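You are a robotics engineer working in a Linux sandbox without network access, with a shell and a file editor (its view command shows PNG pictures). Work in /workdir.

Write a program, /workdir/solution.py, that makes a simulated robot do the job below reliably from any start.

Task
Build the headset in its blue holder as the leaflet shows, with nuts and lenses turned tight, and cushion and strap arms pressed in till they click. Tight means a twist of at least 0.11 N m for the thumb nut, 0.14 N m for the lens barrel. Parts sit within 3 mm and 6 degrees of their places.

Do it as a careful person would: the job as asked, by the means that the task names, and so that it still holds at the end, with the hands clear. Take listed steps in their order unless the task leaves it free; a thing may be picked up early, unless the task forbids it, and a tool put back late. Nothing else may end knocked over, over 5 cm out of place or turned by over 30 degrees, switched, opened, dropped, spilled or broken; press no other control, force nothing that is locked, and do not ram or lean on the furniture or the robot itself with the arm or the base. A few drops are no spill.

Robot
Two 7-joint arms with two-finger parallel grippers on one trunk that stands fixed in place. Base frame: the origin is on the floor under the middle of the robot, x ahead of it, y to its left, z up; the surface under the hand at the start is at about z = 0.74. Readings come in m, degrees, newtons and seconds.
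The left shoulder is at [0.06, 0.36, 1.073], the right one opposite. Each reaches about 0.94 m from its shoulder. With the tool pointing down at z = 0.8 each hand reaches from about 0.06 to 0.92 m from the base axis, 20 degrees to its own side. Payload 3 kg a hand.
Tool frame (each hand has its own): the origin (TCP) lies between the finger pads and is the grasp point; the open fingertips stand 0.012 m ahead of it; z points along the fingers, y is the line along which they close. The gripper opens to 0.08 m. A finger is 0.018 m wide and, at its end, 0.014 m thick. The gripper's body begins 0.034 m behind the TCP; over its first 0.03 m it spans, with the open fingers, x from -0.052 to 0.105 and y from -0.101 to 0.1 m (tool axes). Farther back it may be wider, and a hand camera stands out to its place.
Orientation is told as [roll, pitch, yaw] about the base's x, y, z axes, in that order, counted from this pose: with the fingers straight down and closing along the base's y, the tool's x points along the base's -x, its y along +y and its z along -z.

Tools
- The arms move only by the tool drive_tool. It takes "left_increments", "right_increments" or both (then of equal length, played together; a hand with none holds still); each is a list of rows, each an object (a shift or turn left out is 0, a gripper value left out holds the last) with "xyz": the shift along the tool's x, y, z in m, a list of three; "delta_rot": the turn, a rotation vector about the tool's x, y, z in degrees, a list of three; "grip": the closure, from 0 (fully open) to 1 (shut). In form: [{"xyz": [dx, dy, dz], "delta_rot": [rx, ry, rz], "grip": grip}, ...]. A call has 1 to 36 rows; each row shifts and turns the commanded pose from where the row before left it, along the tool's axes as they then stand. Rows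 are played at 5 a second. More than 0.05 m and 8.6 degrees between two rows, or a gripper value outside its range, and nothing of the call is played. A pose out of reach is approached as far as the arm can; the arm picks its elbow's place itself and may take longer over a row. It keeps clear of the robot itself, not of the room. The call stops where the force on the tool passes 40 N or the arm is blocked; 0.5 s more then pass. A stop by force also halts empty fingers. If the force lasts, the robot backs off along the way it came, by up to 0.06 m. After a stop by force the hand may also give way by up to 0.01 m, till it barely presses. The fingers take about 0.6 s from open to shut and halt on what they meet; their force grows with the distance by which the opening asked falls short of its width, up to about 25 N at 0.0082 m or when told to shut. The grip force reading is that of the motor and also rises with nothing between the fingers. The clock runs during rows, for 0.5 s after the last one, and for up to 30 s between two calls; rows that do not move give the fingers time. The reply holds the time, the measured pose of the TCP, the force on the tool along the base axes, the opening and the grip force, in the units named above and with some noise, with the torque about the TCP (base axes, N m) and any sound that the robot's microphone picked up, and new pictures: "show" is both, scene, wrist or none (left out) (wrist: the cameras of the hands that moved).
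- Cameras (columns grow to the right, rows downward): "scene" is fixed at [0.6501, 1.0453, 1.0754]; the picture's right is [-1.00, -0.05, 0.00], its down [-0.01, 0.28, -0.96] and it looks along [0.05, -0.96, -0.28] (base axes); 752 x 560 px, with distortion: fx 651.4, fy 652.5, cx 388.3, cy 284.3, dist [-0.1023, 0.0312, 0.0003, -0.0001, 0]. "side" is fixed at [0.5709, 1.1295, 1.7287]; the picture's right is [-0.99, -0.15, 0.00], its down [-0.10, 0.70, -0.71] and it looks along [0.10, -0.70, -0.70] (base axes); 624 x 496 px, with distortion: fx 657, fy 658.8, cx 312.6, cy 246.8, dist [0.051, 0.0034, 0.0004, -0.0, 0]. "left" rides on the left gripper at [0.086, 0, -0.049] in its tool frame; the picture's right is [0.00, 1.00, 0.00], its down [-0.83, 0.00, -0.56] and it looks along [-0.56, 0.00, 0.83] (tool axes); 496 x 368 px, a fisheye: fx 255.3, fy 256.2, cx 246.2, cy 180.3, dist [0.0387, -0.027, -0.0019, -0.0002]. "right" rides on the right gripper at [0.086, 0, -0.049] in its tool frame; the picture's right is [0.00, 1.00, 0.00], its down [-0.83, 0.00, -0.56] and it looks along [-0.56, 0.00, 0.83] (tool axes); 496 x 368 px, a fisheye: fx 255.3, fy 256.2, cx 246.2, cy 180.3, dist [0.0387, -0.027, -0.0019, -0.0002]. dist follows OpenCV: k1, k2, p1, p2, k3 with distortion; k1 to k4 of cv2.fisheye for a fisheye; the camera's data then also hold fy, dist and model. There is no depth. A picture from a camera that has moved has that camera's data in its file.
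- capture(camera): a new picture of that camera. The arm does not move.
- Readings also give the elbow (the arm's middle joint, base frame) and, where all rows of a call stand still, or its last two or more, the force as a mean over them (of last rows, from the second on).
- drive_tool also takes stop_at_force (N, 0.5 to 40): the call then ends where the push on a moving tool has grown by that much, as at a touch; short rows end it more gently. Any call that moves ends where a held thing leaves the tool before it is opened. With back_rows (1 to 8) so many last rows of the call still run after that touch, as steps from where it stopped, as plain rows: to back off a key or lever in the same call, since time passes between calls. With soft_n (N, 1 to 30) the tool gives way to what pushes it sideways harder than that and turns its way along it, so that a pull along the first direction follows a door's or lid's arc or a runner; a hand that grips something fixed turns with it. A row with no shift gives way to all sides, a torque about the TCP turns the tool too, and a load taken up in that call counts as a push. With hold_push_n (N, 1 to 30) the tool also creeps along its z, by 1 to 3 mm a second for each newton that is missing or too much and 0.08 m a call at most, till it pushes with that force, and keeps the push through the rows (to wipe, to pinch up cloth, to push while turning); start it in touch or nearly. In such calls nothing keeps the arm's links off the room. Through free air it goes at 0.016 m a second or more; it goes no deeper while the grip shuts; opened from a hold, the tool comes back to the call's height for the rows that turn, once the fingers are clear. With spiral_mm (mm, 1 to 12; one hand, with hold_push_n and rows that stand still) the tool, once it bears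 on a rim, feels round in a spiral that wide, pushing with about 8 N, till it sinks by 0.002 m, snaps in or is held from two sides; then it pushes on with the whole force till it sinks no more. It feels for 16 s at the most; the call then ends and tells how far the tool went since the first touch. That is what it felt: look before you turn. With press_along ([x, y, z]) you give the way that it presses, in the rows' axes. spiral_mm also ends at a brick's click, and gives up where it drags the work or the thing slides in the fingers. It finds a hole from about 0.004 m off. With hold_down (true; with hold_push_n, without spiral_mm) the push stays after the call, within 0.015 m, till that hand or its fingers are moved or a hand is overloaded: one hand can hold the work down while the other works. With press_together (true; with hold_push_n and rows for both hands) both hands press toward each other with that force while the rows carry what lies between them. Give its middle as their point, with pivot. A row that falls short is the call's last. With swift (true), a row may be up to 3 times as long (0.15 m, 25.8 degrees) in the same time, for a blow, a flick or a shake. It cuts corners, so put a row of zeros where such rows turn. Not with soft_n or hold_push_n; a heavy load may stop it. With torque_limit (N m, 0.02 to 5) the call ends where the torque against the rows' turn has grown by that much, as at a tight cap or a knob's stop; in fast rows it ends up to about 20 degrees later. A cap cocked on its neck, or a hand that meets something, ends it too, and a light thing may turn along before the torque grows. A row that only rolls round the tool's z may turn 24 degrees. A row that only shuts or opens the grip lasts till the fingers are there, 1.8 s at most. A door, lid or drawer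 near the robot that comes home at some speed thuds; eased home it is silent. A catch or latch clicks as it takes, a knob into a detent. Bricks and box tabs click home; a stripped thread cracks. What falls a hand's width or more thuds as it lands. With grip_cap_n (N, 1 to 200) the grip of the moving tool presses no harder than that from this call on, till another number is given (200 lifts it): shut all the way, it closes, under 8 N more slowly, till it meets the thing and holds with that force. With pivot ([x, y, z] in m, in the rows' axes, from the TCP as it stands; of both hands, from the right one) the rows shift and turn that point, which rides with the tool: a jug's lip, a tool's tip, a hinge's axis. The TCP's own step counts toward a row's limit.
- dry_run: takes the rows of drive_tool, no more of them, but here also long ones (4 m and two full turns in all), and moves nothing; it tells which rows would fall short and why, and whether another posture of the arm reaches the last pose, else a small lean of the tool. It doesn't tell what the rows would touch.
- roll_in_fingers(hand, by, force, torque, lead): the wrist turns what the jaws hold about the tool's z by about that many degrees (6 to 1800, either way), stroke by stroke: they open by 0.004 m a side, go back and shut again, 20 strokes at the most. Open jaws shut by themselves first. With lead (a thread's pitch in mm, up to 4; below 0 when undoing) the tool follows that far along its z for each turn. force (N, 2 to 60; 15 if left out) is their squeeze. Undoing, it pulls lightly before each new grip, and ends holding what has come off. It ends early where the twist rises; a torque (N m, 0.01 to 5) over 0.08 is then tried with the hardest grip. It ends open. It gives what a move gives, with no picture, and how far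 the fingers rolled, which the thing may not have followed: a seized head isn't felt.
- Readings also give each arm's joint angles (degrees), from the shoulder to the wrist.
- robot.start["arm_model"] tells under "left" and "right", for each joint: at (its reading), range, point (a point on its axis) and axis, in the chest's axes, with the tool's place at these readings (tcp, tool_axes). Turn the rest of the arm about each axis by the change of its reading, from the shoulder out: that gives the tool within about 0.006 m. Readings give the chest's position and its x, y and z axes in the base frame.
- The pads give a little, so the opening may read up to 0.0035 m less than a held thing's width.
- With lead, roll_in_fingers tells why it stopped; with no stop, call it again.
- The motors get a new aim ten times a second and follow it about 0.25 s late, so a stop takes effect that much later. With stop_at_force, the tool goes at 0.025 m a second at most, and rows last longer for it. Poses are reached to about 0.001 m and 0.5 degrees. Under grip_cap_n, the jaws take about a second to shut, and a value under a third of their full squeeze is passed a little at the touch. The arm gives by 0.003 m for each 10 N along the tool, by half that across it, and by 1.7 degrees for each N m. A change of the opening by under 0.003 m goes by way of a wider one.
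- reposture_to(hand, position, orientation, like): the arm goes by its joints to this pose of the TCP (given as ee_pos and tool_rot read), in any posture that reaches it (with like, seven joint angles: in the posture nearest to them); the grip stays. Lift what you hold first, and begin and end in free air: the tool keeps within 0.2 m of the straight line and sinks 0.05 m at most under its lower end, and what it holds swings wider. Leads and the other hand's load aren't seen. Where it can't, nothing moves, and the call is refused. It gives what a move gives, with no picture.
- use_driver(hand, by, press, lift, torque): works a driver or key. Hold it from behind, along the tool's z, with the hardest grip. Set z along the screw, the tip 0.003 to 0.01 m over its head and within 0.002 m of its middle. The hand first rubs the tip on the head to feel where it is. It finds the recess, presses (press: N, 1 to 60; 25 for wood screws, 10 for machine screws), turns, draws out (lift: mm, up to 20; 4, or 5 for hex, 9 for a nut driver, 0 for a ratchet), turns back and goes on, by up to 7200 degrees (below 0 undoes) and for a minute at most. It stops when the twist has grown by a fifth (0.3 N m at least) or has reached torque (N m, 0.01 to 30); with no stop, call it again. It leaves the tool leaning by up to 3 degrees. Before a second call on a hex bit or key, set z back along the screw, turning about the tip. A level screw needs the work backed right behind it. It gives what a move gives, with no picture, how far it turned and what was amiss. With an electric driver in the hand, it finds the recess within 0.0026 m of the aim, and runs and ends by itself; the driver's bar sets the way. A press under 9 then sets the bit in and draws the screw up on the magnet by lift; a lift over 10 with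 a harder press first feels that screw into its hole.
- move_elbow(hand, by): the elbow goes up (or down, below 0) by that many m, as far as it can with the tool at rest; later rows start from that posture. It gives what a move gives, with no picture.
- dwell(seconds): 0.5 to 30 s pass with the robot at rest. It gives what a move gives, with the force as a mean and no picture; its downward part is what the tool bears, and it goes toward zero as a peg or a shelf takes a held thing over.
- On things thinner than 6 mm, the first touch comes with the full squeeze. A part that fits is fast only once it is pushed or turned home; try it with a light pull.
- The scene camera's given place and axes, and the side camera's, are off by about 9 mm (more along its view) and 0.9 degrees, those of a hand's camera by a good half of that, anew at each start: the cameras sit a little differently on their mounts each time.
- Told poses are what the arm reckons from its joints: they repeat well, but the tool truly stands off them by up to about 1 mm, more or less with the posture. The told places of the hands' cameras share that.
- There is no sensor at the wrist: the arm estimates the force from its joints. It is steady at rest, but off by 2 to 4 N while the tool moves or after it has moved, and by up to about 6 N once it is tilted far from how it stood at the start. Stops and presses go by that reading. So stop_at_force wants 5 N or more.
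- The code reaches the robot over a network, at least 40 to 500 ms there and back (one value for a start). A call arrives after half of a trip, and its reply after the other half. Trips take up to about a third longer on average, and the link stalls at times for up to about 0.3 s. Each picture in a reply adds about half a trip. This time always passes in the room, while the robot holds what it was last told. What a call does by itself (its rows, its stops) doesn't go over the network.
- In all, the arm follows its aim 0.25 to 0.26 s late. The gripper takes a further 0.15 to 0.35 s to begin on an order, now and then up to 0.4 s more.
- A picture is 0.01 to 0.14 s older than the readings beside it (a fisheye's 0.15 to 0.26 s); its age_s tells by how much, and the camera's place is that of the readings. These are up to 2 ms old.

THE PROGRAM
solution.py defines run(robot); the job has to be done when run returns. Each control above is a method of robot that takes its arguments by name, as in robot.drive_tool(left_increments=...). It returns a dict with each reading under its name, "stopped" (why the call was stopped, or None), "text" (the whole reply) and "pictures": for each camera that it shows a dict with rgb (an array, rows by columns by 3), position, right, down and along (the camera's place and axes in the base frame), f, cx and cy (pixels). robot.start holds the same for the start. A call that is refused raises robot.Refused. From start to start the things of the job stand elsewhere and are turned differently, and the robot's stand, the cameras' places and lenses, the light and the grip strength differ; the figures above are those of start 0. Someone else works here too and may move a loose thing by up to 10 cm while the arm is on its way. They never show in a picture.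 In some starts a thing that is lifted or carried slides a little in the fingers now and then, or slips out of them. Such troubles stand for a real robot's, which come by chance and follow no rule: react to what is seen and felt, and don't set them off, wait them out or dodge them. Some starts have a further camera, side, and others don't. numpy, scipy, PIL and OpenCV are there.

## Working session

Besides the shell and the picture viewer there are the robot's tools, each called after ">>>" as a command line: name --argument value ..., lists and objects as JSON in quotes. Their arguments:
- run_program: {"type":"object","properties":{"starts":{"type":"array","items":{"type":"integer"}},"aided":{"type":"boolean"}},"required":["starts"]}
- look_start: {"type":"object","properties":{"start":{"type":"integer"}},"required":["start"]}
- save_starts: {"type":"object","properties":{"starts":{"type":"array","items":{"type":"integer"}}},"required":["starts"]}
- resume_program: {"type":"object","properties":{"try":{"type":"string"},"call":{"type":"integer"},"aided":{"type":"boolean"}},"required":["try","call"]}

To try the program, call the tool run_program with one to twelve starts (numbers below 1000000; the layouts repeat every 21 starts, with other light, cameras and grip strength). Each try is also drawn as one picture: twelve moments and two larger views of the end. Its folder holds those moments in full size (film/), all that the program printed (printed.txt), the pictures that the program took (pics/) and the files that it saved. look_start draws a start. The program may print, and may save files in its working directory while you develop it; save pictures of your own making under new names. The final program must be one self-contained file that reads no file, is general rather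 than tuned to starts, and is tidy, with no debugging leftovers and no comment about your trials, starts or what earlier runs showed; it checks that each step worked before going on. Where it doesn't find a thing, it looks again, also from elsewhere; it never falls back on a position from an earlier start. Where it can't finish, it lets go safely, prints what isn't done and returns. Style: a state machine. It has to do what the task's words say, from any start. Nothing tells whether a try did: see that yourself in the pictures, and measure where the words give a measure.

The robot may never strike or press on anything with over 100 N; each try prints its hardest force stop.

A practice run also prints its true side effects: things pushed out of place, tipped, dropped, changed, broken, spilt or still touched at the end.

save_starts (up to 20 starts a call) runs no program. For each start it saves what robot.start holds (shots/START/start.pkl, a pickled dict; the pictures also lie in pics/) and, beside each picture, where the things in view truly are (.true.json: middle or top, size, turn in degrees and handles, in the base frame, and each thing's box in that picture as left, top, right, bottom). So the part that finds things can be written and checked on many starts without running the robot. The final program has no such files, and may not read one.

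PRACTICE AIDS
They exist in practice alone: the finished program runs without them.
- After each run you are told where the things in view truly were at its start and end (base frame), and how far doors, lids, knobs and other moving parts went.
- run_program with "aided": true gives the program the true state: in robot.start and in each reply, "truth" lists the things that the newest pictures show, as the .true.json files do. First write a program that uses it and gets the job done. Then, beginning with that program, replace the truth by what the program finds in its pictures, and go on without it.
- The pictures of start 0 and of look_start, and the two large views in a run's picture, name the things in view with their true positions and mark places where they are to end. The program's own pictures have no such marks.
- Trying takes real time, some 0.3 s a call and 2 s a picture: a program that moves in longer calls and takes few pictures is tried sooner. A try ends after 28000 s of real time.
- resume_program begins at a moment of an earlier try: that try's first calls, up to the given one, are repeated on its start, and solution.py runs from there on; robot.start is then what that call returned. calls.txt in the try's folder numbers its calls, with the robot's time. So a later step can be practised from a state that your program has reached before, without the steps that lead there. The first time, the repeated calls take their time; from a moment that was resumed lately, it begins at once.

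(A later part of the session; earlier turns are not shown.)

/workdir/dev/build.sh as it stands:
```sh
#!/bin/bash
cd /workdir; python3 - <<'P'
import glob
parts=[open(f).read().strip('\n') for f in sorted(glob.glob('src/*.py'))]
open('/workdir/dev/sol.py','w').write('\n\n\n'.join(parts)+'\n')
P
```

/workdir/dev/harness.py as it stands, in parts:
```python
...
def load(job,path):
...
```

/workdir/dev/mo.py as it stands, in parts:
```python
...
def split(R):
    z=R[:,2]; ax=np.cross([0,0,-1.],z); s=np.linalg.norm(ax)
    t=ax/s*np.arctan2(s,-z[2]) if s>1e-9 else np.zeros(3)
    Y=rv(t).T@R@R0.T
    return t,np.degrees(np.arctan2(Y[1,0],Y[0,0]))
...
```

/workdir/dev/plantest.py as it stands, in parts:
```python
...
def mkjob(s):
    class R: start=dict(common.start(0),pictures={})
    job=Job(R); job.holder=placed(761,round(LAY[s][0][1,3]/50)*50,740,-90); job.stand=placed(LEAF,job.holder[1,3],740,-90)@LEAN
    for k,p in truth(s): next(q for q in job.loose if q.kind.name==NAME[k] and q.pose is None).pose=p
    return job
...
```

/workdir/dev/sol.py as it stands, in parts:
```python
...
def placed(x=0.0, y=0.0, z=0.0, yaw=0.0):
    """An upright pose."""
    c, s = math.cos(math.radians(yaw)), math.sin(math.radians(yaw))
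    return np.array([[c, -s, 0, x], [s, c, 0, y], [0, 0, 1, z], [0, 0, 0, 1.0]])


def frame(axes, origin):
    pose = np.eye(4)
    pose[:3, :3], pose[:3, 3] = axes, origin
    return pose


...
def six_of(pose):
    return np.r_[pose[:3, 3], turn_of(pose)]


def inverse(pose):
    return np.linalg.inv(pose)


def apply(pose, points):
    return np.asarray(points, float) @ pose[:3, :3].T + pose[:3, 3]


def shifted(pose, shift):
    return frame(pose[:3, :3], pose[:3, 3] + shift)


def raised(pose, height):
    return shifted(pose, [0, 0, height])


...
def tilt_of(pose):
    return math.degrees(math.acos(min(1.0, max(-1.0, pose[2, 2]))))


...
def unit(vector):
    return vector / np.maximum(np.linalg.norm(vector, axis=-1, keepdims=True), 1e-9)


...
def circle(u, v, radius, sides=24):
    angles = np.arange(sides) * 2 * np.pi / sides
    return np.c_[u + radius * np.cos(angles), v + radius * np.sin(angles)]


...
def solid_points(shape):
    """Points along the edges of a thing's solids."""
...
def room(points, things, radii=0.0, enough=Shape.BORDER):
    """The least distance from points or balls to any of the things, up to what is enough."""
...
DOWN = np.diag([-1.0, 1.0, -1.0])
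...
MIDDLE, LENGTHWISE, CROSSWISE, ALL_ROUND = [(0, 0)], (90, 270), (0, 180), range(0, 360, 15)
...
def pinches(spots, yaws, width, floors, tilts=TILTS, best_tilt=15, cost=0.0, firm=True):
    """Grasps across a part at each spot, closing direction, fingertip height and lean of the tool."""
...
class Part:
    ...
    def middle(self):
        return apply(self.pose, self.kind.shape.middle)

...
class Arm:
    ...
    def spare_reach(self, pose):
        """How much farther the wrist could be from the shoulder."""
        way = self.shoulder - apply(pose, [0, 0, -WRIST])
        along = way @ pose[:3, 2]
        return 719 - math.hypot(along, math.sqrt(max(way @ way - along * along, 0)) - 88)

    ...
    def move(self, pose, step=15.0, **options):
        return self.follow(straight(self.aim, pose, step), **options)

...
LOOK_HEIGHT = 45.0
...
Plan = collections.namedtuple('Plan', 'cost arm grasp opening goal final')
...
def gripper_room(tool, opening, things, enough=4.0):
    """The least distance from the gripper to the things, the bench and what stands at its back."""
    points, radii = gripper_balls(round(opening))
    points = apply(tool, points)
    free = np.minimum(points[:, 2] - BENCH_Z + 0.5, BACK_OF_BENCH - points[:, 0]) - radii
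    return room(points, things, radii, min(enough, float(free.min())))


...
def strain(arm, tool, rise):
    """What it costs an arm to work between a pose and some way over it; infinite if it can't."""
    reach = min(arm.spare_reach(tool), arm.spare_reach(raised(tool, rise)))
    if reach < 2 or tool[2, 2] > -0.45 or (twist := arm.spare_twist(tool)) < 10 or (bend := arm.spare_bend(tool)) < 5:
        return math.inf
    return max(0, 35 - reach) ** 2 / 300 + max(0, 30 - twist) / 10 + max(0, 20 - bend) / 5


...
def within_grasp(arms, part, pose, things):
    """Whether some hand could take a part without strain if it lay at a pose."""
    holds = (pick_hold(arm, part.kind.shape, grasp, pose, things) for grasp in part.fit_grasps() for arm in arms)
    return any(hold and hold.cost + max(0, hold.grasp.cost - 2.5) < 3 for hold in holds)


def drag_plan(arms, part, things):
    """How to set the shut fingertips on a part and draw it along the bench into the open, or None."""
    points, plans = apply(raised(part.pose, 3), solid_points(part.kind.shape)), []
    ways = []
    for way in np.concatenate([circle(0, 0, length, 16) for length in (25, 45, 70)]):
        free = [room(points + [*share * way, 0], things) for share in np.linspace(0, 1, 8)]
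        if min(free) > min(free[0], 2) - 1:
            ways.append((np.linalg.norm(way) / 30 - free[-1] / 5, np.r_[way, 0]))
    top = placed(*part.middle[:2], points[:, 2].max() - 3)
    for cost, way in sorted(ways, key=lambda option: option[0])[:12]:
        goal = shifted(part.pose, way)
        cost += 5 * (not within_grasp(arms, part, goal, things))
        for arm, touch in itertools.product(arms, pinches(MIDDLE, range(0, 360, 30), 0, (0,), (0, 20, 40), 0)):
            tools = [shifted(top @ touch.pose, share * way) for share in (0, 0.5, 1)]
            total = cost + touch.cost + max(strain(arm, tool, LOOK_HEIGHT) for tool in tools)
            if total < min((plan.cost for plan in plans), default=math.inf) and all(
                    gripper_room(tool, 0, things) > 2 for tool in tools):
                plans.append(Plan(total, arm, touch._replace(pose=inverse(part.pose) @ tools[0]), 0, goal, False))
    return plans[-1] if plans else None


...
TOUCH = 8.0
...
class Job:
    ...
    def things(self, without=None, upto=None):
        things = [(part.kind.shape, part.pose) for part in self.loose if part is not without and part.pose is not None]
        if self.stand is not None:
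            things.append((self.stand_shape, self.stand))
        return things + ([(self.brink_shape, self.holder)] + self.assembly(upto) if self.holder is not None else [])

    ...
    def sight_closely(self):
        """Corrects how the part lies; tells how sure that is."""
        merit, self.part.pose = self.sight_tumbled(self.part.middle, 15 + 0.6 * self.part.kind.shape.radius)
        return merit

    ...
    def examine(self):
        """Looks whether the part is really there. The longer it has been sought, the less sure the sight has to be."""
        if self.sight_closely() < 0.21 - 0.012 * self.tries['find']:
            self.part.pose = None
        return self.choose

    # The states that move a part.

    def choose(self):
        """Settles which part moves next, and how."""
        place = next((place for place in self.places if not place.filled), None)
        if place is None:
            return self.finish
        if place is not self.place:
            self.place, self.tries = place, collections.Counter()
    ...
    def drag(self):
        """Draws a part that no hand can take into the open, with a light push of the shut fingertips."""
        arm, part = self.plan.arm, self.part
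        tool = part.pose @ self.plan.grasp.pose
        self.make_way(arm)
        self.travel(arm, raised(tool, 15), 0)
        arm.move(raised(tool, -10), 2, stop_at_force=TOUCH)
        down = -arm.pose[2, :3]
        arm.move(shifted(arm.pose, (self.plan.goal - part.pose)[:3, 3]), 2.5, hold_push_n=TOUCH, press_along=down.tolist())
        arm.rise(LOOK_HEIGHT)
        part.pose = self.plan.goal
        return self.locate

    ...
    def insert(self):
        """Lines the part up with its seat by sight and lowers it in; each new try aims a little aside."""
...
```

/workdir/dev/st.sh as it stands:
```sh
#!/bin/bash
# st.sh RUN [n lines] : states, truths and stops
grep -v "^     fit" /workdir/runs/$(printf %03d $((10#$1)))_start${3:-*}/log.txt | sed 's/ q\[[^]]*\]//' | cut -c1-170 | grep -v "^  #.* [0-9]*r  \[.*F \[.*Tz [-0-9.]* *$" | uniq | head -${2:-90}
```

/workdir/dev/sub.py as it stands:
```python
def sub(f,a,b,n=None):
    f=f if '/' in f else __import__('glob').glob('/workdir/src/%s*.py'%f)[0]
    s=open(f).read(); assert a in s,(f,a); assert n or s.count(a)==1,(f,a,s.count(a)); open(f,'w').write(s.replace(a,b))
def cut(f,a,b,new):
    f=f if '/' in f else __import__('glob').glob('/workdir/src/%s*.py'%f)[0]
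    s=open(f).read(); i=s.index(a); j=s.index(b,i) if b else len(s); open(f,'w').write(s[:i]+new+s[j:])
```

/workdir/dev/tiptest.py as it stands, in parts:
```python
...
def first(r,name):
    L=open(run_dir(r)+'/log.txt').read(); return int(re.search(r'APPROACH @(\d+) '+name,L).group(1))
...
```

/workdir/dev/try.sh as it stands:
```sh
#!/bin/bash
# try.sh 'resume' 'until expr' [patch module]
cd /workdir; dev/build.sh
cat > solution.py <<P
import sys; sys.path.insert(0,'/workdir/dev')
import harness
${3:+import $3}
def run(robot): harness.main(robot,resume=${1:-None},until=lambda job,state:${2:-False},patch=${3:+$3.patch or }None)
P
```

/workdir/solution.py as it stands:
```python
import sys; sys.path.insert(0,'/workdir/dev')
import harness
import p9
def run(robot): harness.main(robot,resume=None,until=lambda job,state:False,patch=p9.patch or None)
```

```bash
cd /workdir && python3 - <<'P'
import sys; sys.path.insert(0,'dev')
from sub import *
cut('60','def drag_plan(',None,'''def drag_ways(arms, part, things):
    """The shifts by which a part could be drawn along the bench, each with its cost, the best first."""
    points, ways = apply(raised(part.pose, 3), solid_points(part.kind.shape)), []
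    for x, y in np.concatenate([circle(0, 0, length, 16) for length in (25, 45, 70)]):
        way = np.array([x, y, 0])
        free = [room(points + share * way, things) for share in np.linspace(0, 1, 8)]
        if min(free) > min(free[0], 2) - 1:
            useless = not within_grasp(arms, part, shifted(part.pose, way), things)
            inward = max(arm.spare_reach(frame(DOWN, part.middle + way)) for arm in arms)
            ways.append((math.hypot(x, y) / 30 - free[-1] / 5 + 5 * useless + max(0, -inward) / 15, way))
    return sorted(ways, key=lambda option: option[0])


def drag_plan(arms, part, things):
    """How to set the shut fingertips on a part and draw it into the open or into reach, or None."""
    points, ways = apply(part.pose, solid_points(part.kind.shape)), drag_ways(arms, part, things)
    best, limit = None, math.inf
    for arm, share in itertools.product(arms, (0, 0.5, 1)):
        out = (points[np.argmin(np.linalg.norm(points - arm.shoulder, axis=1))] - part.middle)[:2]
        top = placed(*part.middle[:2] + share * (out - 8 * unit(out)), points[:, 2].max())
        for touch in pinches(MIDDLE, ALL_ROUND, 0, (0,), (0, 20, 40, 50, 58), 0, 2 * share):
            start = top @ touch.pose
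            for cost, way in ways[:12] if strain(arm, start, LOOK_HEIGHT) < math.inf else ():
                tools = [shifted(start, gone * way) for gone in (0, 0.5, 1)]
                cost += touch.cost + max(strain(arm, tool, LOOK_HEIGHT) for tool in tools)
                if cost < limit and all(gripper_room(tool, 0, things) > 2 for tool in tools):
                    grasp = touch._replace(pose=inverse(part.pose) @ start)
                    best, limit = Plan(cost, arm, grasp, 0, shifted(part.pose, way), False), cost
    return best
''')
sub('70','''        """Draws a part that no hand can take into the open, with a light push of the shut fingertips."""''','''        """Draws a part that no hand can take to a better spot, with a light push of the shut fingertips."""''')
sub('70','arm.move(raised(tool, -10), 2, stop_at_force=TOUCH)\n        down','arm.move(raised(tool, -20), 2, stop_at_force=TOUCH)\n        down')
sub('70','''        """Looks whether the part is really there. The longer it has been sought, the less sure the sight has to be."""
        if self.sight_closely() < 0.21 - 0.012 * self.tries['find']:
            self.part.pose = None
        return self.choose
''','''        """Looks whether the part is really there. The longer it has been sought, the less sure the sight has to be.

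        One that has fallen into its seat may have clicked there, and would lift the headset if it were taken again.
        """
        part, seat = self.part, self.holder @ self.place.seat
        if self.sight_closely() < 0.21 - 0.012 * self.tries['find']:
            part.pose = None
        elif (self.place.presses and part.kind is self.place.kind and not self.tries['press in']
              and math.dist(part.middle, apply(seat, part.kind.shape.middle)) < 6):
            self.plan = self.plan._replace(goal=seat)
            return self.press
        return self.choose
''')
P
dev/build.sh; cd dev; cat > mc2.py <<'P'
from plantest import *
import sys
for s,name,pose in pickle.load(open('/tmp/mc%s.pkl'%sys.argv[1],'rb')):
    job=mkjob(s)
    for place in job.places:
        part=next(p for p in job.loose if p.kind is place.kind)
        if place.name==name: break
        place.filled=True; job.loose.remove(part)
    part.pose=pose; t0=time.time(); P=drag_plan(job.arms,part,job.things(part)); R=min(math.dist(a.shoulder[:2],pose[:2,3]) for a in job.arms)
    print(s,name.split()[-1],six_of(pose)[[0,1,5]].round(),'R%.0f'%R,P and ('c%.1f'%P.cost,'tilt%.0f'%tilt_of(-pose@P.grasp.pose),(P.goal-pose)[:2,3].round().tolist(),within_grasp(job.arms,part,P.goal,job.things(part))),'%.0fs'%(time.time()-t0),flush=True)
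P
python3 mc2.py 0 > /tmp/m0.txt 2>&1 & python3 mc2.py 1 > /tmp/m1.txt 2>&1; wait; cat /tmp/m0.txt /tmp/m1.txt | tr -d "',()" | sort -t R -k2 | sed 's/  */ /g' | cut -c1-100
```

```text
17 nut [ 585. -188. 49.] R552 None 9s
13 nut [ 678. -179. 87.] R644 None 9s
0 nut [ 846. 106. -104.] R826 None 4s
0 nut [ 827. -46. -104.] R829 None 4s
11 nut [ 858. -102. -94.] R839 None 3s
0 nut [ 844. -24. -104.] R852 None 3s
7 barrel [855. 31. 168.] R861 None 2s
7 barrel [860. 43. 168.] R861 None 2s
5 nut [881. -83. -37.] R867 None 3s
18 screen [ 886. 92. -146.] R868 c9.1 tilt20 [0.0 25.0] False 1s
4 screen [859. -17. 83.] R870 c10.7 tilt20 [27.0 -65.0] False 1s
20 battery [865. 18. 22.] R875 c9.7 tilt20 [0.0 45.0] True 1s
7 barrel [883. 49. 168.] R880 None 2s
0 nut [ 895. 74. -104.] R882 None 2s
7 barrel [879. 26. 168.] R884 None 2s
15 fan [893. 50. 162.] R889 c5.2 tilt40 [0.0 25.0] True 1s
15 fan [880. 13. 162.] R890 None 1s
20 battery [889. 33. 22.] R891 None 1s
7 barrel [898. 54. 168.] R892 None 2s
0 screen [910. 88. 85.] R892 c6.0 tilt40 [-10.0 23.0] True 1s
11 nut [909. -84. -94.] R893 None 1s
4 screen [882. 6. 83.] R895 None 1s
0 screen [921. 115. 85.] R895 c5.0 tilt40 [-27.0 65.0] True 0s
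12 module [ 910. 78. -126.] R896 c3.8 tilt50 [-49.0 49.0] True 1s
3 screen [ 956. 345. -108.] R897 c1.1 tilt40 [-70.0 0.0] True 0s
7 barrel [913. -78. 168.] R898 c3.0 tilt40 [-32.0 -32.0] True 1s
18 carrier [956. 436. -83.] R899 c0.8 tilt50 [-70.0 0.0] True 0s
5 screen [959. 357. -59.] R899 c1.2 tilt50 [-70.0 0.0] True 0s
15 fan [888. 9. 162.] R900 None 1s
20 battery [899. 31. 22.] R901 None 1s
1 carrier [960. 392. -49.] R901 c-0.7 tilt40 [-70.0 0.0] True 0s
15 fan [903. 41. 162.] R901 c10.1 tilt40 [0.0 70.0] True 0s
14 module [ 919. 86. -131.] R902 None 0s
20 battery [899. 27. 22.] R902 None 1s
4 screen [901. 34. 83.] R902 c6.1 tilt40 [-17.0 42.0] True 1s
4 screen [899. 28. 83.] R902 c6.5 tilt40 [-17.0 42.0] True 1s
4 housing [ 963. -375. -96.] R903 c0.2 tilt50 [-65.0 -27.0] True 0s
15 fan [902. 31. 162.] R904 None 0s
18 screen [ 914. 64. -146.] R904 None 1s
14 module [ 906. 39. -131.] R905 None 1s
18 carrier [956. 485. -83.] R905 c7.2 tilt50 [-70.0 0.0] False 0s
3 carrier [920. 77. 91.] R905 c7.7 tilt40 [-32.0 32.0] False 0s
3 carrier [895. 11. 91.] R905 c9.2 tilt40 [-10.0 23.0] False 1s
11 nut [917. -66. -94.] R906 None 1s
20 battery [912. 51. 22.] R906 c14.0 tilt40 [-27.0 65.0] False 1s
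5 screen [963. 288. -59.] R906 c2.7 tilt50 [-70.0 0.0] True 0s
11 nut [924. -85. -94.] R907 None 1s
3 carrier [898. 14. 91.] R907 c8.8 tilt40 [-10.0 23.0] False 1s
12 module [ 933. 111. -126.] R908 None 0s
0 nut [ 893. 0. -104.] R908 None 1s
2 carrier [918. 59. -92.] R909 c9.2 tilt40 [-27.0 65.0] False 0s
12 module [ 906. -24. -126.] R910 None 1s
1 carrier [970. 345. -49.] R910 c0.5 tilt40 [-70.0 0.0] True 0s
12 module [ 913. 38. -126.] R911 None 0s
1 carrier [971. 399. -49.] R912 c0.6 tilt40 [-70.0 0.0] True 0s
12 housing [ 967. -466. 7.] R913 c4.6 tilt40 [-70.0 0.0] False 1s
1 carrier [973. 416. -49.] R914 c0.8 tilt40 [-70.0 0.0] True 0s
3 carrier [922. 56. 91.] R914 c8.6 tilt40 [-32.0 32.0] False 0s
8 carrier [972. 421. 96.] R914 c9.4 tilt50 [-65.0 27.0] False 0s
20 battery [903. 3. 22.] R915 None 0s
14 module [ 936. 91. -131.] R916 None 0s
11 nut [907. 9. -94.] R916 None 1s
11 nut [921. -44. -94.] R917 None 1s
11 nut [907. 4. -94.] R918 None 1s
7 barrel [912. 17. 168.] R918 None 1s
19 carrier [976. 296. -33.] R918 c1.0 tilt40 [-70.0 0.0] True 0s
14 module [ 961. 181. -131.] R919 None 0s
4 screen [921. 39. 83.] R919 None 0s
7 barrel [927. -50. 168.] R920 None 0s
19 housing [ 979. -407. -108.] R920 c1.1 tilt40 [-70.0 0.0] True 0s
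4 screen [921. 36. 83.] R921 None 0s
7 nut [921. -28. 121.] R923 None 0s
0 nut [ 914. 11. -104.] R923 None 1s
11 nut [921. -26. -94.] R923 None 1s
3 carrier [920. 20. 91.] R925 c10.1 tilt50 [-32.0 32.0] False 0s
8 carrier [986. 405. 96.] R927 None 0s
3 screen [ 990. 251. -108.] R937 None 0s
11 nut [931. -11. -94.] R938 None 0s
12 housing [ 997. -390. 7.] R938 c6.9 tilt20 [-70.0 0.0] False 1s
12 housing [1000. -360. 7.] R940 c7.5 tilt20 [-70.0 0.0] False 1s
19 carrier [1001. 285. -33.] R944 c3.2 tilt40 [-70.0 0.0] True 0s
1 carrier [1007. 379. -49.] R947 c9.7 tilt50 [-70.0 0.0] False 0s
16 carrier [1021. 410. 180.] R963 c7.3 tilt50 [-65.0 27.0] True 0s
16 carrier [1024. 426. 180.] R967 c8.3 tilt50 [-65.0 27.0] True 0s
```

```bash
cd /workdir && grep -n "^EXAMINE\|^DROP\|^LOCATE\|^RECOVER" runs/061_start1012/log.txt | awk -F@ '$2>770 && $2<800'; dev/try.sh "('061_start1006',146)" "job.place.name=='left eye screen'"
```

```text
1353:RECOVER @782
1355:LOCATE @783
1363:EXAMINE @789
```

>>> resume_program --try "061_start1006" --call 146 --aided true

```text
start 1006: the program ran to its end; ended at 669 s after 83 calls; force stops 0; side effects: none; picture: runs/062_start1006/film.png
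truly, at the start (base frame, m): main board middle [0.757, 0.241, 0.746], turned 95.0 degrees; flat battery middle [0.565, 0.148, 0.745], turned -177.0 degrees; cooling fan middle [0.637, 0.121, 0.745], turned 24.0 degrees; screen carrier middle [0.917, 0.274, 0.749], turned -33.0 degrees; visor housing middle [0.912, -0.446, 0.757], turned -108.0 degrees; camera module middle [0.68, 0.034, 0.748], turned -165.0 degrees; eye screen middle [0.77, 0.096, 0.745], turned -106.0 degrees; camera module middle [0.85, 0.372, 0.748], turned 35.0 degrees; eye screen middle [0.636, 0.204, 0.745], turned 49.0 degrees; thumb nut middle [0.579, -0.157, 0.748], turned -90.0 degrees; lens barrel middle [0.659, -0.454, 0.751], turned 147.0 degrees; strap arm middle [0.574, -0.069, 0.745], turned 84.0 degrees; thumb nut middle [0.6, -0.231, 0.748], turned -72.0 degrees; lens barrel middle [0.64, -0.354, 0.751], turned 105.0 degrees; strap arm middle [0.659, -0.104, 0.745], turned -84.0 degrees; face cushion middle [0.754, -0.269, 0.767], turned -99.0 degrees
truly, at the end (base frame, m): main board middle [0.767, -0.049, 0.762], turned -90.0 degrees; flat battery middle [0.767, -0.009, 0.763], turned -89.0 degrees; cooling fan middle [0.768, -0.088, 0.763], turned -90.0 degrees; screen carrier middle [0.767, -0.049, 0.767], turned -90.0 degrees; visor housing middle [0.912, -0.446, 0.757], turned -108.0 degrees; camera module middle [0.728, -0.097, 0.76], turned -180.0 degrees; eye screen middle [0.77, 0.096, 0.745], turned -106.0 degrees; camera module middle [0.727, -0.002, 0.76], turned 0.0 degrees; eye screen middle [0.636, 0.204, 0.745], turned 49.0 degrees; thumb nut middle [0.579, -0.157, 0.748], turned -90.0 degrees; lens barrel middle [0.659, -0.454, 0.751], turned 147.0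 degrees; strap arm middle [0.574, -0.069, 0.745], turned 84.0 degrees; thumb nut middle [0.6, -0.231, 0.748], turned -72.0 degrees; lens barrel middle [0.64, -0.354, 0.751], turned 105.0 degrees; strap arm middle [0.57, -0.431, 0.745], turned -90.0 degrees; face cushion middle [0.754, -0.269, 0.767], turned -99.0 degrees
done ['screen carrier'] calls 229 real 214
```

```bash
cd /workdir && dev/st.sh 62 40 | cut -c1-150; dev/try.sh "('061_start1012',789)" False
```

```text
resumed ('061_start1006', 146) locate
LOCATE @146
      TRUE screen carrier [0.992, 0.263, 0.749] yaw -34.0 tilt 0 [0.74, 0.759]
     TUMBLED [147] screen carrier merit 0.54 FAR [991.4 263.9 748.8] yaw -34 tilt 0 flat
EXAMINE @147
      TRUE screen carrier [0.992, 0.263, 0.749] yaw -34.0 tilt 0 [0.74, 0.759]
     TUMBLED [149] screen carrier merit 0.54 NEAR [991.2 263.8 748.8] yaw -34 tilt 0 flat
CHOOSE @149
MAKE_ROOM @149
DRAG @149
  #151 393s L 19r saf=8.0 [916.0 284.0 769.3] [0.1 40.1 -179.9] w0.0 F [-0.7 -1.7 1.8] Tz 0.26 STOP 14 force
  #152 400s L 29r hold_push_n=8.0 [852.6 310.6 754.6] [0.2 40.6 -179.8] w0.0 F [2.9 -3.4 7.6] Tz 0.21 
LOCATE @153
      TRUE screen carrier [0.959, 0.258, 0.749] yaw -49.0 tilt 0 [0.74, 0.759]
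     TUMBLED [155, 157, 159] screen carrier merit 0.41 FAR [958.2 259.5 748.8] yaw -49 tilt 0 flat
EXAMINE @159
      TRUE screen carrier [0.959, 0.258, 0.749] yaw -49.0 tilt 0 [0.74, 0.759]
     TUMBLED [161, 163] screen carrier merit 0.48 NEAR [957.1 259.1 748.8] yaw -49 tilt 0 flat
CHOOSE @163
MAKE_ROOM @163
DRAG @163
  #165 465s L 19r saf=8.0 [922.9 278.6 772.5] [0.2 40.1 -179.9] w0.0 F [-1.3 -0.5 1.4] Tz 0.03 STOP 12 force
  #166 472s L 29r hold_push_n=8.0 [857.6 305.6 771.7] [0.5 40.6 -179.7] w0.0 F [2.1 -1.7 9.1] Tz 0.14 
LOCATE @167
      TRUE screen carrier [0.896, 0.285, 0.749] yaw -44.0 tilt 0 [0.74, 0.759]
     TUMBLED [169, 171, 173] screen carrier merit 0.45 FAR [896.0 286.0 748.8] yaw -45 tilt 0 flat
EXAMINE @173
      TRUE screen carrier [0.896, 0.285, 0.749] yaw -44.0 tilt 0 [0.74, 0.759]
     TUMBLED [175, 177, 179] screen carrier merit 0.50 NEAR [896.2 286.0 748.8] yaw -45 tilt 0 flat
CHOOSE @179
APPROACH @179 screen carrier <- screen carrier left tilt 20 final cost 5.4 open 70 [896.2 286.0 740.0 -44.5 0.0]
      TRUE screen carrier [0.896, 0.285, 0.749] yaw -44.0 tilt 0 [0.74, 0.759]
PICK @181
  #183 546s L 7r saf=8.0 [895.6 286.8 760.8] [0.0 -20.0 -44.7] w70.0 F [-1.9 0.6 -0.9] Tz 0.19 
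      TRUE screen carrier [0.897, 0.285, 0.75] yaw -44.0 tilt 0 [0.74, 0.759]
CARRY @185
  #186 551s L 30r  [839.5 201.0 788.2] pg[-248.15 74.55 9.88 -0.11 1.03 33.55] w0.0 F [-1.9 -0.6 1.1] Tz 0.19 STOP 11: the held thing left the tool cm
      STOPPED stopped in row 11 (left hand): the held thing left the tool; the commanded pose is now the measured one
RECOVER @186
LOCATE @187
```

>>> resume_program --try "061_start1012" --call 789 --aided true

```text
start 1012: the program ran to its end; ended at 2862 s after 111 calls; force stops 0; side effects: none; picture: runs/063_start1012/film.png
truly, at the start (base frame, m): main board middle [0.757, 0.182, 0.746], turned 93.0 degrees; flat battery middle [0.676, 0.107, 0.745], turned -143.0 degrees; cooling fan middle [0.624, 0.195, 0.745], turned 46.0 degrees; screen carrier middle [0.856, 0.316, 0.749], turned -97.0 degrees; visor housing middle [0.889, -0.386, 0.757], turned -96.0 degrees; camera module middle [0.636, 0.254, 0.748], turned 64.0 degrees; eye screen middle [0.856, 0.037, 0.745], turned 83.0 degrees; camera module middle [0.578, 0.053, 0.748], turned 119.0 degrees; eye screen middle [0.846, 0.19, 0.745], turned -170.0 degrees; thumb nut middle [0.569, -0.178, 0.748], turned 58.0 degrees; lens barrel middle [0.636, -0.174, 0.751], turned -78.0 degrees; strap arm middle [0.577, -0.046, 0.745], turned 96.0 degrees; thumb nut middle [0.614, -0.476, 0.748], turned -20.0 degrees; lens barrel middle [0.537, -0.48, 0.751], turned 162.0 degrees; strap arm middle [0.653, -0.05, 0.745], turned -75.0 degrees; face cushion middle [0.71, -0.329, 0.767], turned -90.0 degrees
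truly, at the end (base frame, m): main board middle [0.767, -0.049, 0.762], turned -90.0 degrees; flat battery middle [0.767, -0.01, 0.763], turned -90.0 degrees; cooling fan middle [0.767, -0.088, 0.763], turned 90.0 degrees; screen carrier middle [0.767, -0.049, 0.767], turned -90.0 degrees; visor housing middle [0.761, -0.049, 0.779], turned -89.0 degrees; camera module middle [0.727, -0.003, 0.76], turned -89.0 degrees; eye screen middle [0.768, -0.018, 0.778], turned -90.0 degrees; camera module middle [0.727, -0.097, 0.76], turned 0.0 degrees; eye screen middle [0.768, -0.081, 0.778], turned -90.0 degrees; thumb nut middle [0.76, 0.023, 0.796], turned -93.0 degrees; lens barrel middle [0.767, -0.017, 0.797], turned -40.0 degrees; strap arm middle [0.762, -0.149, 0.833], turned 91.0 degrees; thumb nut middle [0.761, -0.123, 0.796], turned 37.0 degrees; lens barrel middle [0.768, -0.081, 0.797], turned -96.0 degrees; strap arm middle [0.759, 0.05, 0.833], turned -89.0 degrees; face cushion middle [0.761, -0.049, 0.818], turned -89.0 degrees
The headset is built.
done ['right strap arm'] calls 900 real 376
```

```bash
cd /workdir && cat src/40_vision.py
```

```text
# ---------------------------------------------------------------- seeing

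GAMMA = 2.2
# Colours as logarithms of brightness, red to green and blue to green, all against the bench's:
# where the colour lies when it is dull, where when it glares, and how far it scatters.
COLOURS = {
    'bench': ((-0.5, -0.01, 0.01), (0.2, 0.0, 0.0), (0.12, 0.025, 0.03)),
    'blue': ((-0.6, -0.34, 0.39), (-0.05, -0.2, 0.22), (0.2, 0.05, 0.06)),
    'brass': ((-0.65, 0.25, -1.3), (0.45, 0.06, -0.2), (0.3, 0.05, 0.13)),
    'dark': ((-1.9, -0.04, 0.07), (-0.55, -0.04, 0.07), (0.2, 0.06, 0.07)),
    'foam': ((-0.5, -0.05, 0.09), (-0.05, -0.05, 0.09), (0.15, 0.03, 0.04)),
    'green': ((-0.75, -0.72, -0.28), (-0.25, -0.3, -0.1), (0.25, 0.1, 0.08)),
    'grey': ((-0.15, -0.05, 0.09), (0.25, -0.05, 0.08), (0.12, 0.025, 0.03)),
    'label': ((-0.1, -0.05, 0.08), (0.6, -0.01, 0.02), (0.1, 0.03, 0.04)),
    'navy': ((-1.4, -0.26, 0.6), (-0.5, -0.08, 0.2), (0.3, 0.07, 0.08)),
    'orange': ((-0.45, 0.38, -0.46), (0.1, 0.2, -0.16), (0.22, 0.05, 0.07)),
    'teal': ((-0.85, -0.26, 0.16), (0.1, -0.16, 0.12), (0.2, 0.05, 0.05)),
    'white': ((0.2, -0.03, 0.05), (0.6, 0.0, 0.0), (0.1, 0.04, 0.05)),
}
BENCH_Z = 740.0
BENCH_LOW, BENCH_HIGH = np.array([490.0, -650.0]), np.array([1000.0, 750.0])


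def plane_points(low, high, step, z):
    """A level grid of points, indexed by x and y."""
    x, y = np.meshgrid(np.arange(low[0], high[0], step), np.arange(low[1], high[1], step), indexing='ij')
    return np.stack([x, y, np.full(x.shape, z)], -1)


def gripper_boxes(width):
    """The gripper as boxes in the tool's frame, each a low and a high corner; fingers first."""
    boxes = []
    for side in (-1, 1):
        for half, inner, outer, back, tip in ((9, 0, 14.5, -4, 12), (9.5, 8, 19, -12, -4),
                                              (10, 12, 24, -20, -12), (10.5, 0, 27.5, -34, -20)):
            ys = sorted([side * (width / 2 + inner), side * (width / 2 + outer)])
            boxes.append(((-half, ys[0], back), (half, ys[1], tip)))
    boxes += [((-23, -102, -110), (23, 102, -34)), ((-53, -18, -84), (-23, 18, -43)),
              ((74, -17, -84), (113, 17, -47))]
    return np.array(boxes, float)


class View:
    """A picture of a hand's camera, with where it was taken from and the things known to cover the bench."""

    def __init__(self, picture, tool, mount, width, covers=()):
        self.picture, self.tool, self.width, self.covers = picture, tool, width, covers
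        self.rgb = np.ascontiguousarray(picture['rgb'])
        self.smooth = cv2.GaussianBlur((self.rgb.astype(np.float32) / 255) ** GAMMA, (0, 0), 0.6)
        self.focal = np.array([picture['f'], picture.get('fy', picture['f'])])
        self.centre = np.array([picture['cx'], picture['cy']])
        self.remount(mount)
        self.tones, self.maps = None, {}

    def likeness(self, colour, shade=0.0):
        """A map of how much the picture looks like one of the colours, from 0 to 1; a shade may darken it."""
        if self.tones is None:
            logs = np.log(cv2.GaussianBlur(self.rgb.astype(np.float32), (0, 0), 0.7) + 6)
            tones = np.dstack([logs.mean(-1), logs[..., 0] - logs[..., 1], logs[..., 2] - logs[..., 1]])
            points = plane_points(BENCH_LOW + [20, 170], BENCH_HIGH - [20, 170], 8, BENCH_Z).reshape(-1, 3)
            points = points[self.shows(points, self.covers)]
            points = points[np.argsort(np.linalg.norm(points - self.eye, axis=1))[:2500]]
            bench = self.sample(tones, self.project(points)[None])[0] if len(points) else tones[180]
            self.tones = tones - np.median(bench, 0)
        if (colour, shade) not in self.maps:
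            dull, glaring, scatter = np.array(COLOURS[colour], np.float32)
            off, span = (self.tones - dull) / scatter, (glaring - dull) / scatter
            off -= np.clip(off @ span / (span @ span), 0, 1)[..., None] * span
            off[..., 0] -= np.clip(off[..., 0], -shade / scatter[0], 0)
            self.maps[colour, shade] = 1 / (1 + np.sum(off * off, -1) / 6) ** 3
        return self.maps[colour, shade]

    def colour_match(self, shape, pose, others=(), fitted=False):
        """How well the colours of a thing at this pose are borne out. A fitted one lies in the hand's shadow."""
        shares, averted = [], pose[2, 2] < 0.5 and unit(apply(inverse(pose), self.eye))[2] < 0.4
        for colour, points in (averted and shape.body or shape.swatches).items():
            if not (fitted and colour == 'bench'):
                points = apply(pose, points)
                values = self.sample(self.likeness(colour, 0.5 * fitted), self.project(points)[None])[0]
                shares.append(np.where(self.shows(points, others), values, 0.25).mean())
        return float(np.prod(shares) ** (1 / len(shares)))

    def slants(self):
        """A blurred map of the edges in the picture, as the products of their normals' parts."""
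        logs = np.log(self.smooth.mean(-1) + 0.01)
        x, y = cv2.Sobel(logs, -1, 1, 0), cv2.Sobel(logs, -1, 0, 1)
        return cv2.GaussianBlur(np.dstack([x * x, 2 * x * y, y * y]) / (x * x + y * y + 1.0)[..., None], (0, 0), 1.8)

    def rough_match(self, shape, axes, origins):
        """For many poses of a thing at once, how well its colours and its edges show, as a logarithm."""
        def pixels(points):
            return self.project(origins[:, None] + points @ axes.transpose(0, 2, 1))

        def colours(swatches):
            return np.mean([np.log(self.sample(self.likeness(colour, 0.3), pixels(np.array(points))).mean(1) + 0.1)
                            for colour, points in swatches.items() if colour != 'bench'], 0)

        eyes = (self.eye - origins)[:, None] @ axes
        match = colours(shape.swatches)
        if shape.body:
            match = np.where(unit(eyes)[:, 0, 2] < 0.4, colours(shape.body), match)
        some = np.random.default_rng(0).choice(len(shape.points), 120, p=shape.weights / shape.weights.sum())
        points, faces = shape.points[some], shape.faces[some]
        facing = np.einsum('npj,pkj->npk', eyes - points, faces)
        seen, there = (facing[..., 0] >= 0) & (facing[..., 1] <= 0), pixels(points)
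        x, y = np.moveaxis(unit(pixels(points + shape.tangents[some]) - there), -1, 0)
        edges = np.sum(self.sample(self.slants, there) * np.dstack([y * y, -x * y, x * x]), -1)
        return match + np.log(np.sum(edges * seen, 1) / (seen.sum(1) + 1) + 0.05)

    def remount(self, mount):
        self.mount = mount
        self.camera = self.tool @ mount
        self.eye = self.camera[:3, 3]

    def project(self, points):
        q = (points - self.eye) @ self.camera[:3, :3]
        r = np.maximum(np.hypot(q[..., 0], q[..., 1]), 1e-9)
        angle = np.minimum(np.arctan2(r, q[..., 2]), 1.35)
        k, square = self.picture['dist'], angle * angle
        bent = angle * (1 + square * (k[0] + square * (k[1] + square * (k[2] + square * k[3]))))
        return q[..., :2] * (bent / r)[..., None] * self.focal + self.centre

    def sample(self, image, pixels):
        pixels = pixels.astype(np.float32)
        return cv2.remap(image, pixels[..., 0], pixels[..., 1], cv2.INTER_LINEAR, borderMode=cv2.BORDER_REPLICATE)

    def shows(self, points, things=()):
        """Which points are in the picture and hidden neither by the gripper nor by the things."""
        pixels = self.project(points)
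        seen = np.all((pixels > 5) & (pixels < np.array(self.rgb.shape[1::-1]) - 6), -1)
        seen &= np.linalg.norm((pixels - self.centre) / self.focal, axis=-1) < 1.0
        eye = self.mount[:3, 3]
        way = apply(inverse(self.tool), points) - eye
        way = np.where(np.abs(way) < 1e-6, 1e-6, way)
        for low, high in gripper_boxes(self.width)[:9]:
            a, b = (low - 1.2 - eye) / way, (high + 1.2 - eye) / way
            enter, leave = np.minimum(a, b).max(-1), np.maximum(a, b).min(-1)
            seen &= ~((enter < leave) & (enter < 1) & (leave > 0))
        for shape, pose in things:
            back = inverse(pose)
            seen[seen] = ~shape.hides(apply(back, points[seen]), apply(back, self.eye))
        return seen

    def edges(self, things, others=()):
        """The edge samples of the things that are in view: points, tangents, signs, weights."""
        found = []
        for shape, pose in things:
            to_eye = apply(inverse(pose), self.eye) - shape.points
            facing = np.einsum('nkj,nj->nk', shape.faces, to_eye)
            keep = (facing[:, 0] >= 0) & (facing[:, 1] <= 0)
            keep &= np.abs(np.sum(unit(to_eye) * shape.tangents, 1)) < 0.96
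            points = apply(pose, shape.points + shape.bulges * unit(np.cross(shape.tangents, to_eye)))
            keep[keep] = self.shows(points[keep], list(things) + list(others))
            found.append(np.c_[points, shape.tangents @ pose[:3, :3].T, shape.signs, shape.weights][keep])
        return np.concatenate(found)

    def profiles(self, edges, reach):
        """The picture's contrast across each edge sample, at every half pixel out to the reach."""
        pixels = self.project(edges[:, :3])
        along = unit(self.project(edges[:, :3] + 0.5 * edges[:, 3:6]) - pixels)
        across = np.c_[along[:, 1], -along[:, 0]]
        steps = np.arange(-reach - 0.5, reach + 0.6, 0.5)
        line = pixels[:, None] + steps[None, :, None] * across[:, None]
        colour = sum(self.sample(self.smooth, line + k * along[:, None]) for k in (-1.2, 0, 1.2)) / 3
        slope = colour[:, 2:] - colour[:, :-2]
        bright = slope.mean(-1)
        hue = np.linalg.norm(slope - bright[..., None], axis=-1)
        sign = edges[:, 6:7]
        contrast = np.where(sign == 0, np.hypot(bright, hue), np.maximum(sign * bright, 0))
        level = colour[:, 1:-1].mean(-1) ** (1 / GAMMA)
        strength = contrast / (contrast + GAMMA * level ** (GAMMA - 1) * (0.004 + 0.025 * level) + 1e-6)
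        return across, contrast, strength

    def measure(self, edges, reach, about):
        """How far each edge sample moves across itself, in pixels, for each motion of a frame; and its profiles."""
        across, contrast, strength = self.profiles(edges, reach)
        points = edges[:, :3]
        pixels = self.project(points)
        gradient = np.stack([np.sum((self.project(points + 0.1 * axis) - pixels) * across, 1) / 0.1
                             for axis in about[:3, :3].T], 1)
        return np.c_[gradient, np.radians(np.cross(apply(inverse(about), points), gradient))], contrast, strength


class Views(list):
    """Several views that serve as one. Each edge sample ends with the number of its view."""

    def edges(self, things, others=()):
        found = [view.edges(things, others) for view in self]
        return np.concatenate([np.c_[edges, np.full(len(edges), number)] for number, edges in enumerate(found)])

    def measure(self, edges, reach, about):
        found = [self[int(number)].measure(edges[edges[:, -1] == number], reach, about) for number in np.unique(edges[:, -1])]
        return [np.concatenate(arrays) for arrays in zip(*found)]

    def colour_match(self, shape, pose, others=(), fitted=False):
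        return float(np.mean([view.colour_match(shape, pose, others, fitted) for view in self]))


def nearest_peaks(contrast, strength):
    """For each profile, the offset in pixels of its best peak near the middle, and its strength."""
    offsets = (np.arange(contrast.shape[1]) - contrast.shape[1] // 2) * 0.5
    peak = (contrast[:, 1:-1] >= contrast[:, :-2]) & (contrast[:, 1:-1] > contrast[:, 2:])
    merit = peak * strength[:, 1:-1] * np.exp(-0.5 * (offsets[1:-1] / 1.6) ** 2)
    best, rows = merit.argmax(1) + 1, np.arange(len(contrast))
    before, at, after = (contrast[rows, best + k] for k in (-1, 0, 1))
    fine = 0.25 * (before - after) / np.minimum(before - 2 * at + after, -1e-6)
    return offsets[best] + np.clip(fine, -0.25, 0.25), strength[rows, best] * (merit.max(1) > 0)


GUESSES = special.ndtri(qmc.Halton(6, seed=0).random(2000).clip(0.01, 0.99)) * 1.2
Fit = collections.namedtuple('Fit', 'change support count information')


def align(view, things, about, sigma, others=(), search=True):
    """The common motion of the things that best lays their edges on those in the picture.

    sigma is the expected shift along and turn about each axis of the frame 'about'. The result's
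    change is that motion in the base frame, its support the share of edges that were found.
    """
    sigma = np.array(sigma, float)
    edges = view.edges(things, others)
    if len(edges) < 8:
        return Fit(np.eye(4), 0.0, 0, np.zeros((6, 6)))

    def moved(six):
        change = about @ motion(six) @ inverse(about)
        return change, np.c_[apply(change, edges[:, :3]), edges[:, 3:6] @ change[:3, :3].T, edges[:, 6:]]

    six = np.zeros(6)
    for scale in (1.0, 0.45, 0.18) if search else ():
        now = moved(six)[1][::max(1, len(edges) // 200)]
        rates, _, strength = view.measure(now, 20, about)
        step = scale * math.sqrt(np.mean(np.sum((rates * sigma) ** 2, 1)))
        strength = ndimage.gaussian_filter1d(strength ** 2, max(0.5, 0.5 * step), axis=1)
        tries = np.r_[np.zeros((1, 6)), GUESSES * sigma * scale]
        cells = np.clip(np.rint(2 * tries @ rates.T).astype(int) + 40, 0, 80)
        merit = strength[np.arange(len(now)), cells] @ now[:, 7] / now[:, 7].sum()
        six = six + tries[np.argmax(merit - 0.002 * np.sum(((six + tries) / sigma) ** 2, 1))]
    if search:
        change = moved(six)[0]
        edges = view.edges([(shape, change @ pose) for shape, pose in things], others)
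        if len(edges) < 8:
            return Fit(np.eye(4), 0.0, 0, np.zeros((6, 6)))
        edges = moved(six_of(inverse(motion(six))))[1]
    for tolerance in 1.5, 1.0, 0.7, 0.5, 0.5:
        change, now = moved(six)
        rates, contrast, strength = view.measure(now, 4, about)
        offsets, strength = nearest_peaks(contrast, strength)
        rates = np.c_[rates, now[:, 6]]
        bloom, extra = 0.0, np.zeros(7)
        for _ in range(3):
            weights = now[:, 7] * strength ** 2 / (1 + ((offsets - rates @ extra) / tolerance) ** 2) ** 2
            weights = weights * 3.0 / (1 + len(now) / 150)
            information = rates.T @ (rates * weights[:, None])
            prior = 1 / np.r_[sigma, 0.3] ** 2
            extra = np.linalg.solve(information + np.diag(prior),
                                    rates.T @ (weights * offsets) - prior * np.r_[six, bloom])
        six = six + extra[:6]
    found = strength * np.exp(-0.5 * ((offsets - rates @ extra) / 0.7) ** 2)
    support = float(np.average(found, weights=now[:, 7]))
    information = information[:6, :6] - np.outer(information[:6, 6], information[6, :6]) / (information[6, 6] + prior[6])
    return Fit(moved(six)[0], support, len(now), information)


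def colour_peaks(view, shape, z, low, high, count, yaws):
    """The upright poses between two corners of the bench where a thing's colours match best."""
    step = 2.0 if shape.radius < 40 else 3.5
    rim = int((shape.radius + 20) / step) + 2
    low, high = np.maximum(low, view.eye[:2] - 520), np.minimum(high, view.eye[:2] + 520)
    if np.any(high - low < 2 * step):
        return []
    cells = plane_points(low - rim * step, high + rim * step, step, z)
    size = np.array(cells.shape[:2]) - 2 * rim
    seen = view.shows(cells[::3, ::3].reshape(-1, 3)).reshape(cells[::3, ::3].shape[:2])
    seen = np.repeat(np.repeat(seen, 3, 0), 3, 1)[:cells.shape[0], :cells.shape[1]]
    layers = {}
    for colour, points in shape.swatches.items():
        for height in {point[2] for point in points}:
            values = view.sample(view.likeness(colour), view.project(cells + [0, 0, height]))
            layers[colour, height] = np.where(seen, values, np.float32(0.15))
    yaws = np.arange(*yaws or (0, max(shape.period, 1)), min(15.0, math.degrees(1.6 * step / shape.radius)))
    best, best_yaw = np.zeros(size, np.float32), np.zeros(size)
    for yaw in yaws:
        match = np.ones(size, np.float32)
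        for colour, points in shape.swatches.items():
            total = np.zeros(size, np.float32)
            for (i, j), point in zip(np.rint(apply(placed(yaw=yaw), points)[:, :2] / step).astype(int) + rim, points):
                total += layers[colour, point[2]][i:i + size[0], j:j + size[1]]
            match *= total / len(points)
        best_yaw[match > best] = yaw
        best = np.maximum(best, match)
    best = cv2.GaussianBlur(best, (0, 0), 0.8) ** (1 / len(shape.swatches))
    peaks = []
    for _ in range(count):
        i, j = np.unravel_index(best.argmax(), size)
        if best[i, j] < 0.3:
            break
        peaks.append(placed(*cells[i + rim, j + rim], best_yaw[i, j]))
        cv2.circle(best, (int(j), int(i)), int(min(shape.radius + 5, 30) / step), 0, -1)
    return peaks


Sighting = collections.namedtuple('Sighting', 'merit pose')
LYING, TUMBLED = (2.5, 2.5, 0.3, 0.1, 0.1, 5.0), (3.0, 3.0, 3.0, 4.0, 4.0, 4.0)


def on_bench(pose):
    """Whether a pose is that of a thing that stands upright on the bare bench."""
    return np.allclose(pose[2], [0, 0, 1, BENCH_Z])


def lying(shape, pose, doubt):
    """How far off a thing that lies at a pose may be, along and about each axis."""
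    swing = min(5.0, math.degrees(doubt / shape.radius))
    if on_bench(pose):
        return doubt, doubt, 0.3, 0.1, 0.1, swing if shape.period else 0.01
    return np.repeat([doubt, swing], 3) / 2


def sighting(view, shape, guess, sigma, others=()):
    """A thing's pose near a guess, and how well its edges and colours bear it out."""
    sigma = np.array(sigma, float)
    sigma[5] = min(sigma[5], math.degrees(sigma[0] / shape.radius)) if shape.period else 0.01
    fit = align(view, [(shape, guess)], guess, sigma, others)
    pose = fit.change @ guess
    return Sighting(fit.support * view.colour_match(shape, pose, others), pose)


def sightings(view, shape, z, low=BENCH_LOW, high=BENCH_HIGH, count=3, sigma=LYING, others=(), yaws=None):
    """Where the picture shows such a thing lying between two corners of the bench, best first."""
    turns = [0] if yaws else {0: [0], 90: [0, 22, 45, 67], 180: [0], 360: [0, 180]}[shape.period]
    found = [max((sighting(view, shape, guess @ placed(yaw=yaw), sigma, others) for yaw in turns),
                 key=lambda seen: seen.merit) for guess in colour_peaks(view, shape, z, low, high, count, yaws)]
    return sorted(found, key=lambda seen: -seen.merit)


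def relief(things):
    """A map of how high the things reach, a cell to two millimetres, without their thin ridges."""
    heights = np.full((800, 600), BENCH_Z, np.float32)
    tops = [[apply(pose, np.c_[ring, np.full(len(ring), high)]) for ring in (outline, *holes)]
            for shape, pose in things for _, high, outline, holes in shape.prisms]
    for rings in sorted(tops, key=lambda rings: rings[0][:, 2].max()):
        cv2.fillPoly(heights, [np.rint(ring[:, :2] / 2 + [0, 400]).astype(np.int32) for ring in rings], rings[0][:, 2].max())
    return cv2.erode(heights, np.ones((3, 3)))


def clues(views, shape, spin, spot, reach, others, loose, twins):
    """The poses near a spot that the views roughly bear out: turned by a spin, and if loose with any lean.

    twins are the middles of what would be mistaken for the thing.
    A guess is the place of the middle, the gap to what lies below, two leans and a turn.
    """
    random, solid = np.random.default_rng(0), solid_points(shape)
    corners = np.r_[solid[spatial.ConvexHull(solid).vertices], solid[::math.ceil(len(solid) / 40)]]
    freedom, heights = np.array([1, 1, loose, loose, loose, 1]), relief(others)

    def ground(points):
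        return views[0].sample(heights, points[..., :2] / 2 + [0, 400])

    def poses(guesses):
        lean, yaw = (Rotation.from_rotvec(guesses[:, 3:] * axes, degrees=True) for axes in ((1, 1, 0), UP))
        axes = (lean * yaw).as_matrix() @ turn(spin)
        origins = np.c_[guesses[:, :2] - axes[:, :2] @ shape.middle, np.zeros(len(axes))]
        points = origins[:, None] + corners @ axes.transpose(0, 2, 1)
        origins[:, 2] = (ground(points) - points[..., 2]).max(1) + np.abs(guesses[:, 2])
        return axes, origins

    def merits(guesses):
        axes, origins = poses(guesses)
        match = np.mean([view.rough_match(shape, axes, origins) for view in views], 0)
        taken = sum(np.linalg.norm(guesses[:, :2] - twin[:2], axis=1) < 13 for twin in twins)
        astray = np.sum((guesses[:, :2] - spot[:2]) ** 2, 1) / reach ** 2 + 5 * (ground(guesses[None])[0] < BENCH_Z - 0.5)
        return match - taken - 0.3 * astray - 0.003 * np.abs(guesses[:, 2]) - 0.001 * np.hypot(guesses[:, 3], guesses[:, 4])

    count = round((2000 + 100 * reach) * (1 if loose else 0.3))
    guesses = random.uniform(-1, 1, (count, 6)) * [reach, reach, 1, 60, 60, 180] * freedom + [*spot[:2], 0, 0, 0, 0]
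    guesses[:, 2] = 20 * guesses[:, 2] ** 3
    guesses[:, 3:5] *= random.random((count, 1))
    guesses = guesses[np.argsort(-merits(guesses))]
    for scale in 1, 0.8, 0.6, 0.4, 0.25, 0.12:
        kept = round(scale * count / 30) + 10
        steps = scale * random.normal(size=(kept, 20, 6)) * [6, 6, 3, *[min(20, 500 / shape.radius)] * 3] * freedom
        steps[:, 0] = 0
        tries = guesses[:kept, None] + steps
        found = merits(tries.reshape(-1, 6)).reshape(kept, -1)
        guesses = tries[np.arange(kept), found.argmax(1)][np.argsort(-found.max(1))]
    distinct = []
    for pose in map(frame, *poses(guesses)):
        if all(np.linalg.norm(apply(pose - other, corners), axis=1).mean() > 8 for other in distinct):
            distinct.append(pose)
    return distinct[:6]


def tumbled_sighting(views, shape, spins, spot, reach, others, seats):
    """How a thing lies near a spot, by several views: turned by one of the spins, and maybe leaning on other things.

    Unless its faces differ in colour, the colours only tell where it lies, and the edges how. Its empty
    seats may look like its back.
    """
    solid, seen, colours = solid_points(shape), [], []
    for spin, loose in itertools.product(spins, (False, True)):
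        alike = [pose for other, pose in others if other is shape] + (seats if spin == ON_BACK else [])
        twins = [apply(pose, shape.middle) for pose in alike]
        for guess in clues(views, shape, spin, spot, reach, others, loose, twins):
            about = frame(np.eye(3), apply(guess, shape.middle))
            fit = align(views, [(shape, guess)], about, TUMBLED if loose else LYING, others)
            pose = (fit.change @ about if loose else levelled(fit.change @ about, about[2, 3])) @ inverse(about) @ guess
            points = apply(pose, solid)
            free, over = room(np.maximum(points, [-np.inf, -np.inf, BENCH_Z + 3]), others), points[:, 2].min() - BENCH_Z
            mistaken = any(math.dist(apply(pose, shape.middle), twin) < 8.5 for twin in twins)
            odd = max(-free / 3.5, -over / 6, min(free, over) / 10, max(0.33, free / 12) * loose, 2 * mistaken)
            astray = math.dist(about[:2, 3], spot[:2]) / reach
            seen.append(Sighting(fit.support / (1 + odd ** 2 + 0.3 * astray ** 2), pose))
            colours.append(views.colour_match(shape, pose, others, True) ** 0.5)
    if not shape.body:
        middles = [apply(pose, shape.middle) for _, pose in seen]
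        colours = np.max((spatial.distance.cdist(middles, middles) < 10) * colours, 1)
    merit, pose = max(((merit * colour, pose) for (merit, pose), colour in zip(seen, colours)), key=lambda sight: sight[0])
    flat = levelled(pose, BENCH_Z)
    upright = np.abs(apply(pose - flat, solid)).max() < 4.5 and room(apply(raised(flat, 3), solid), others) > 1
    return Sighting(merit, flat if upright else pose)
```

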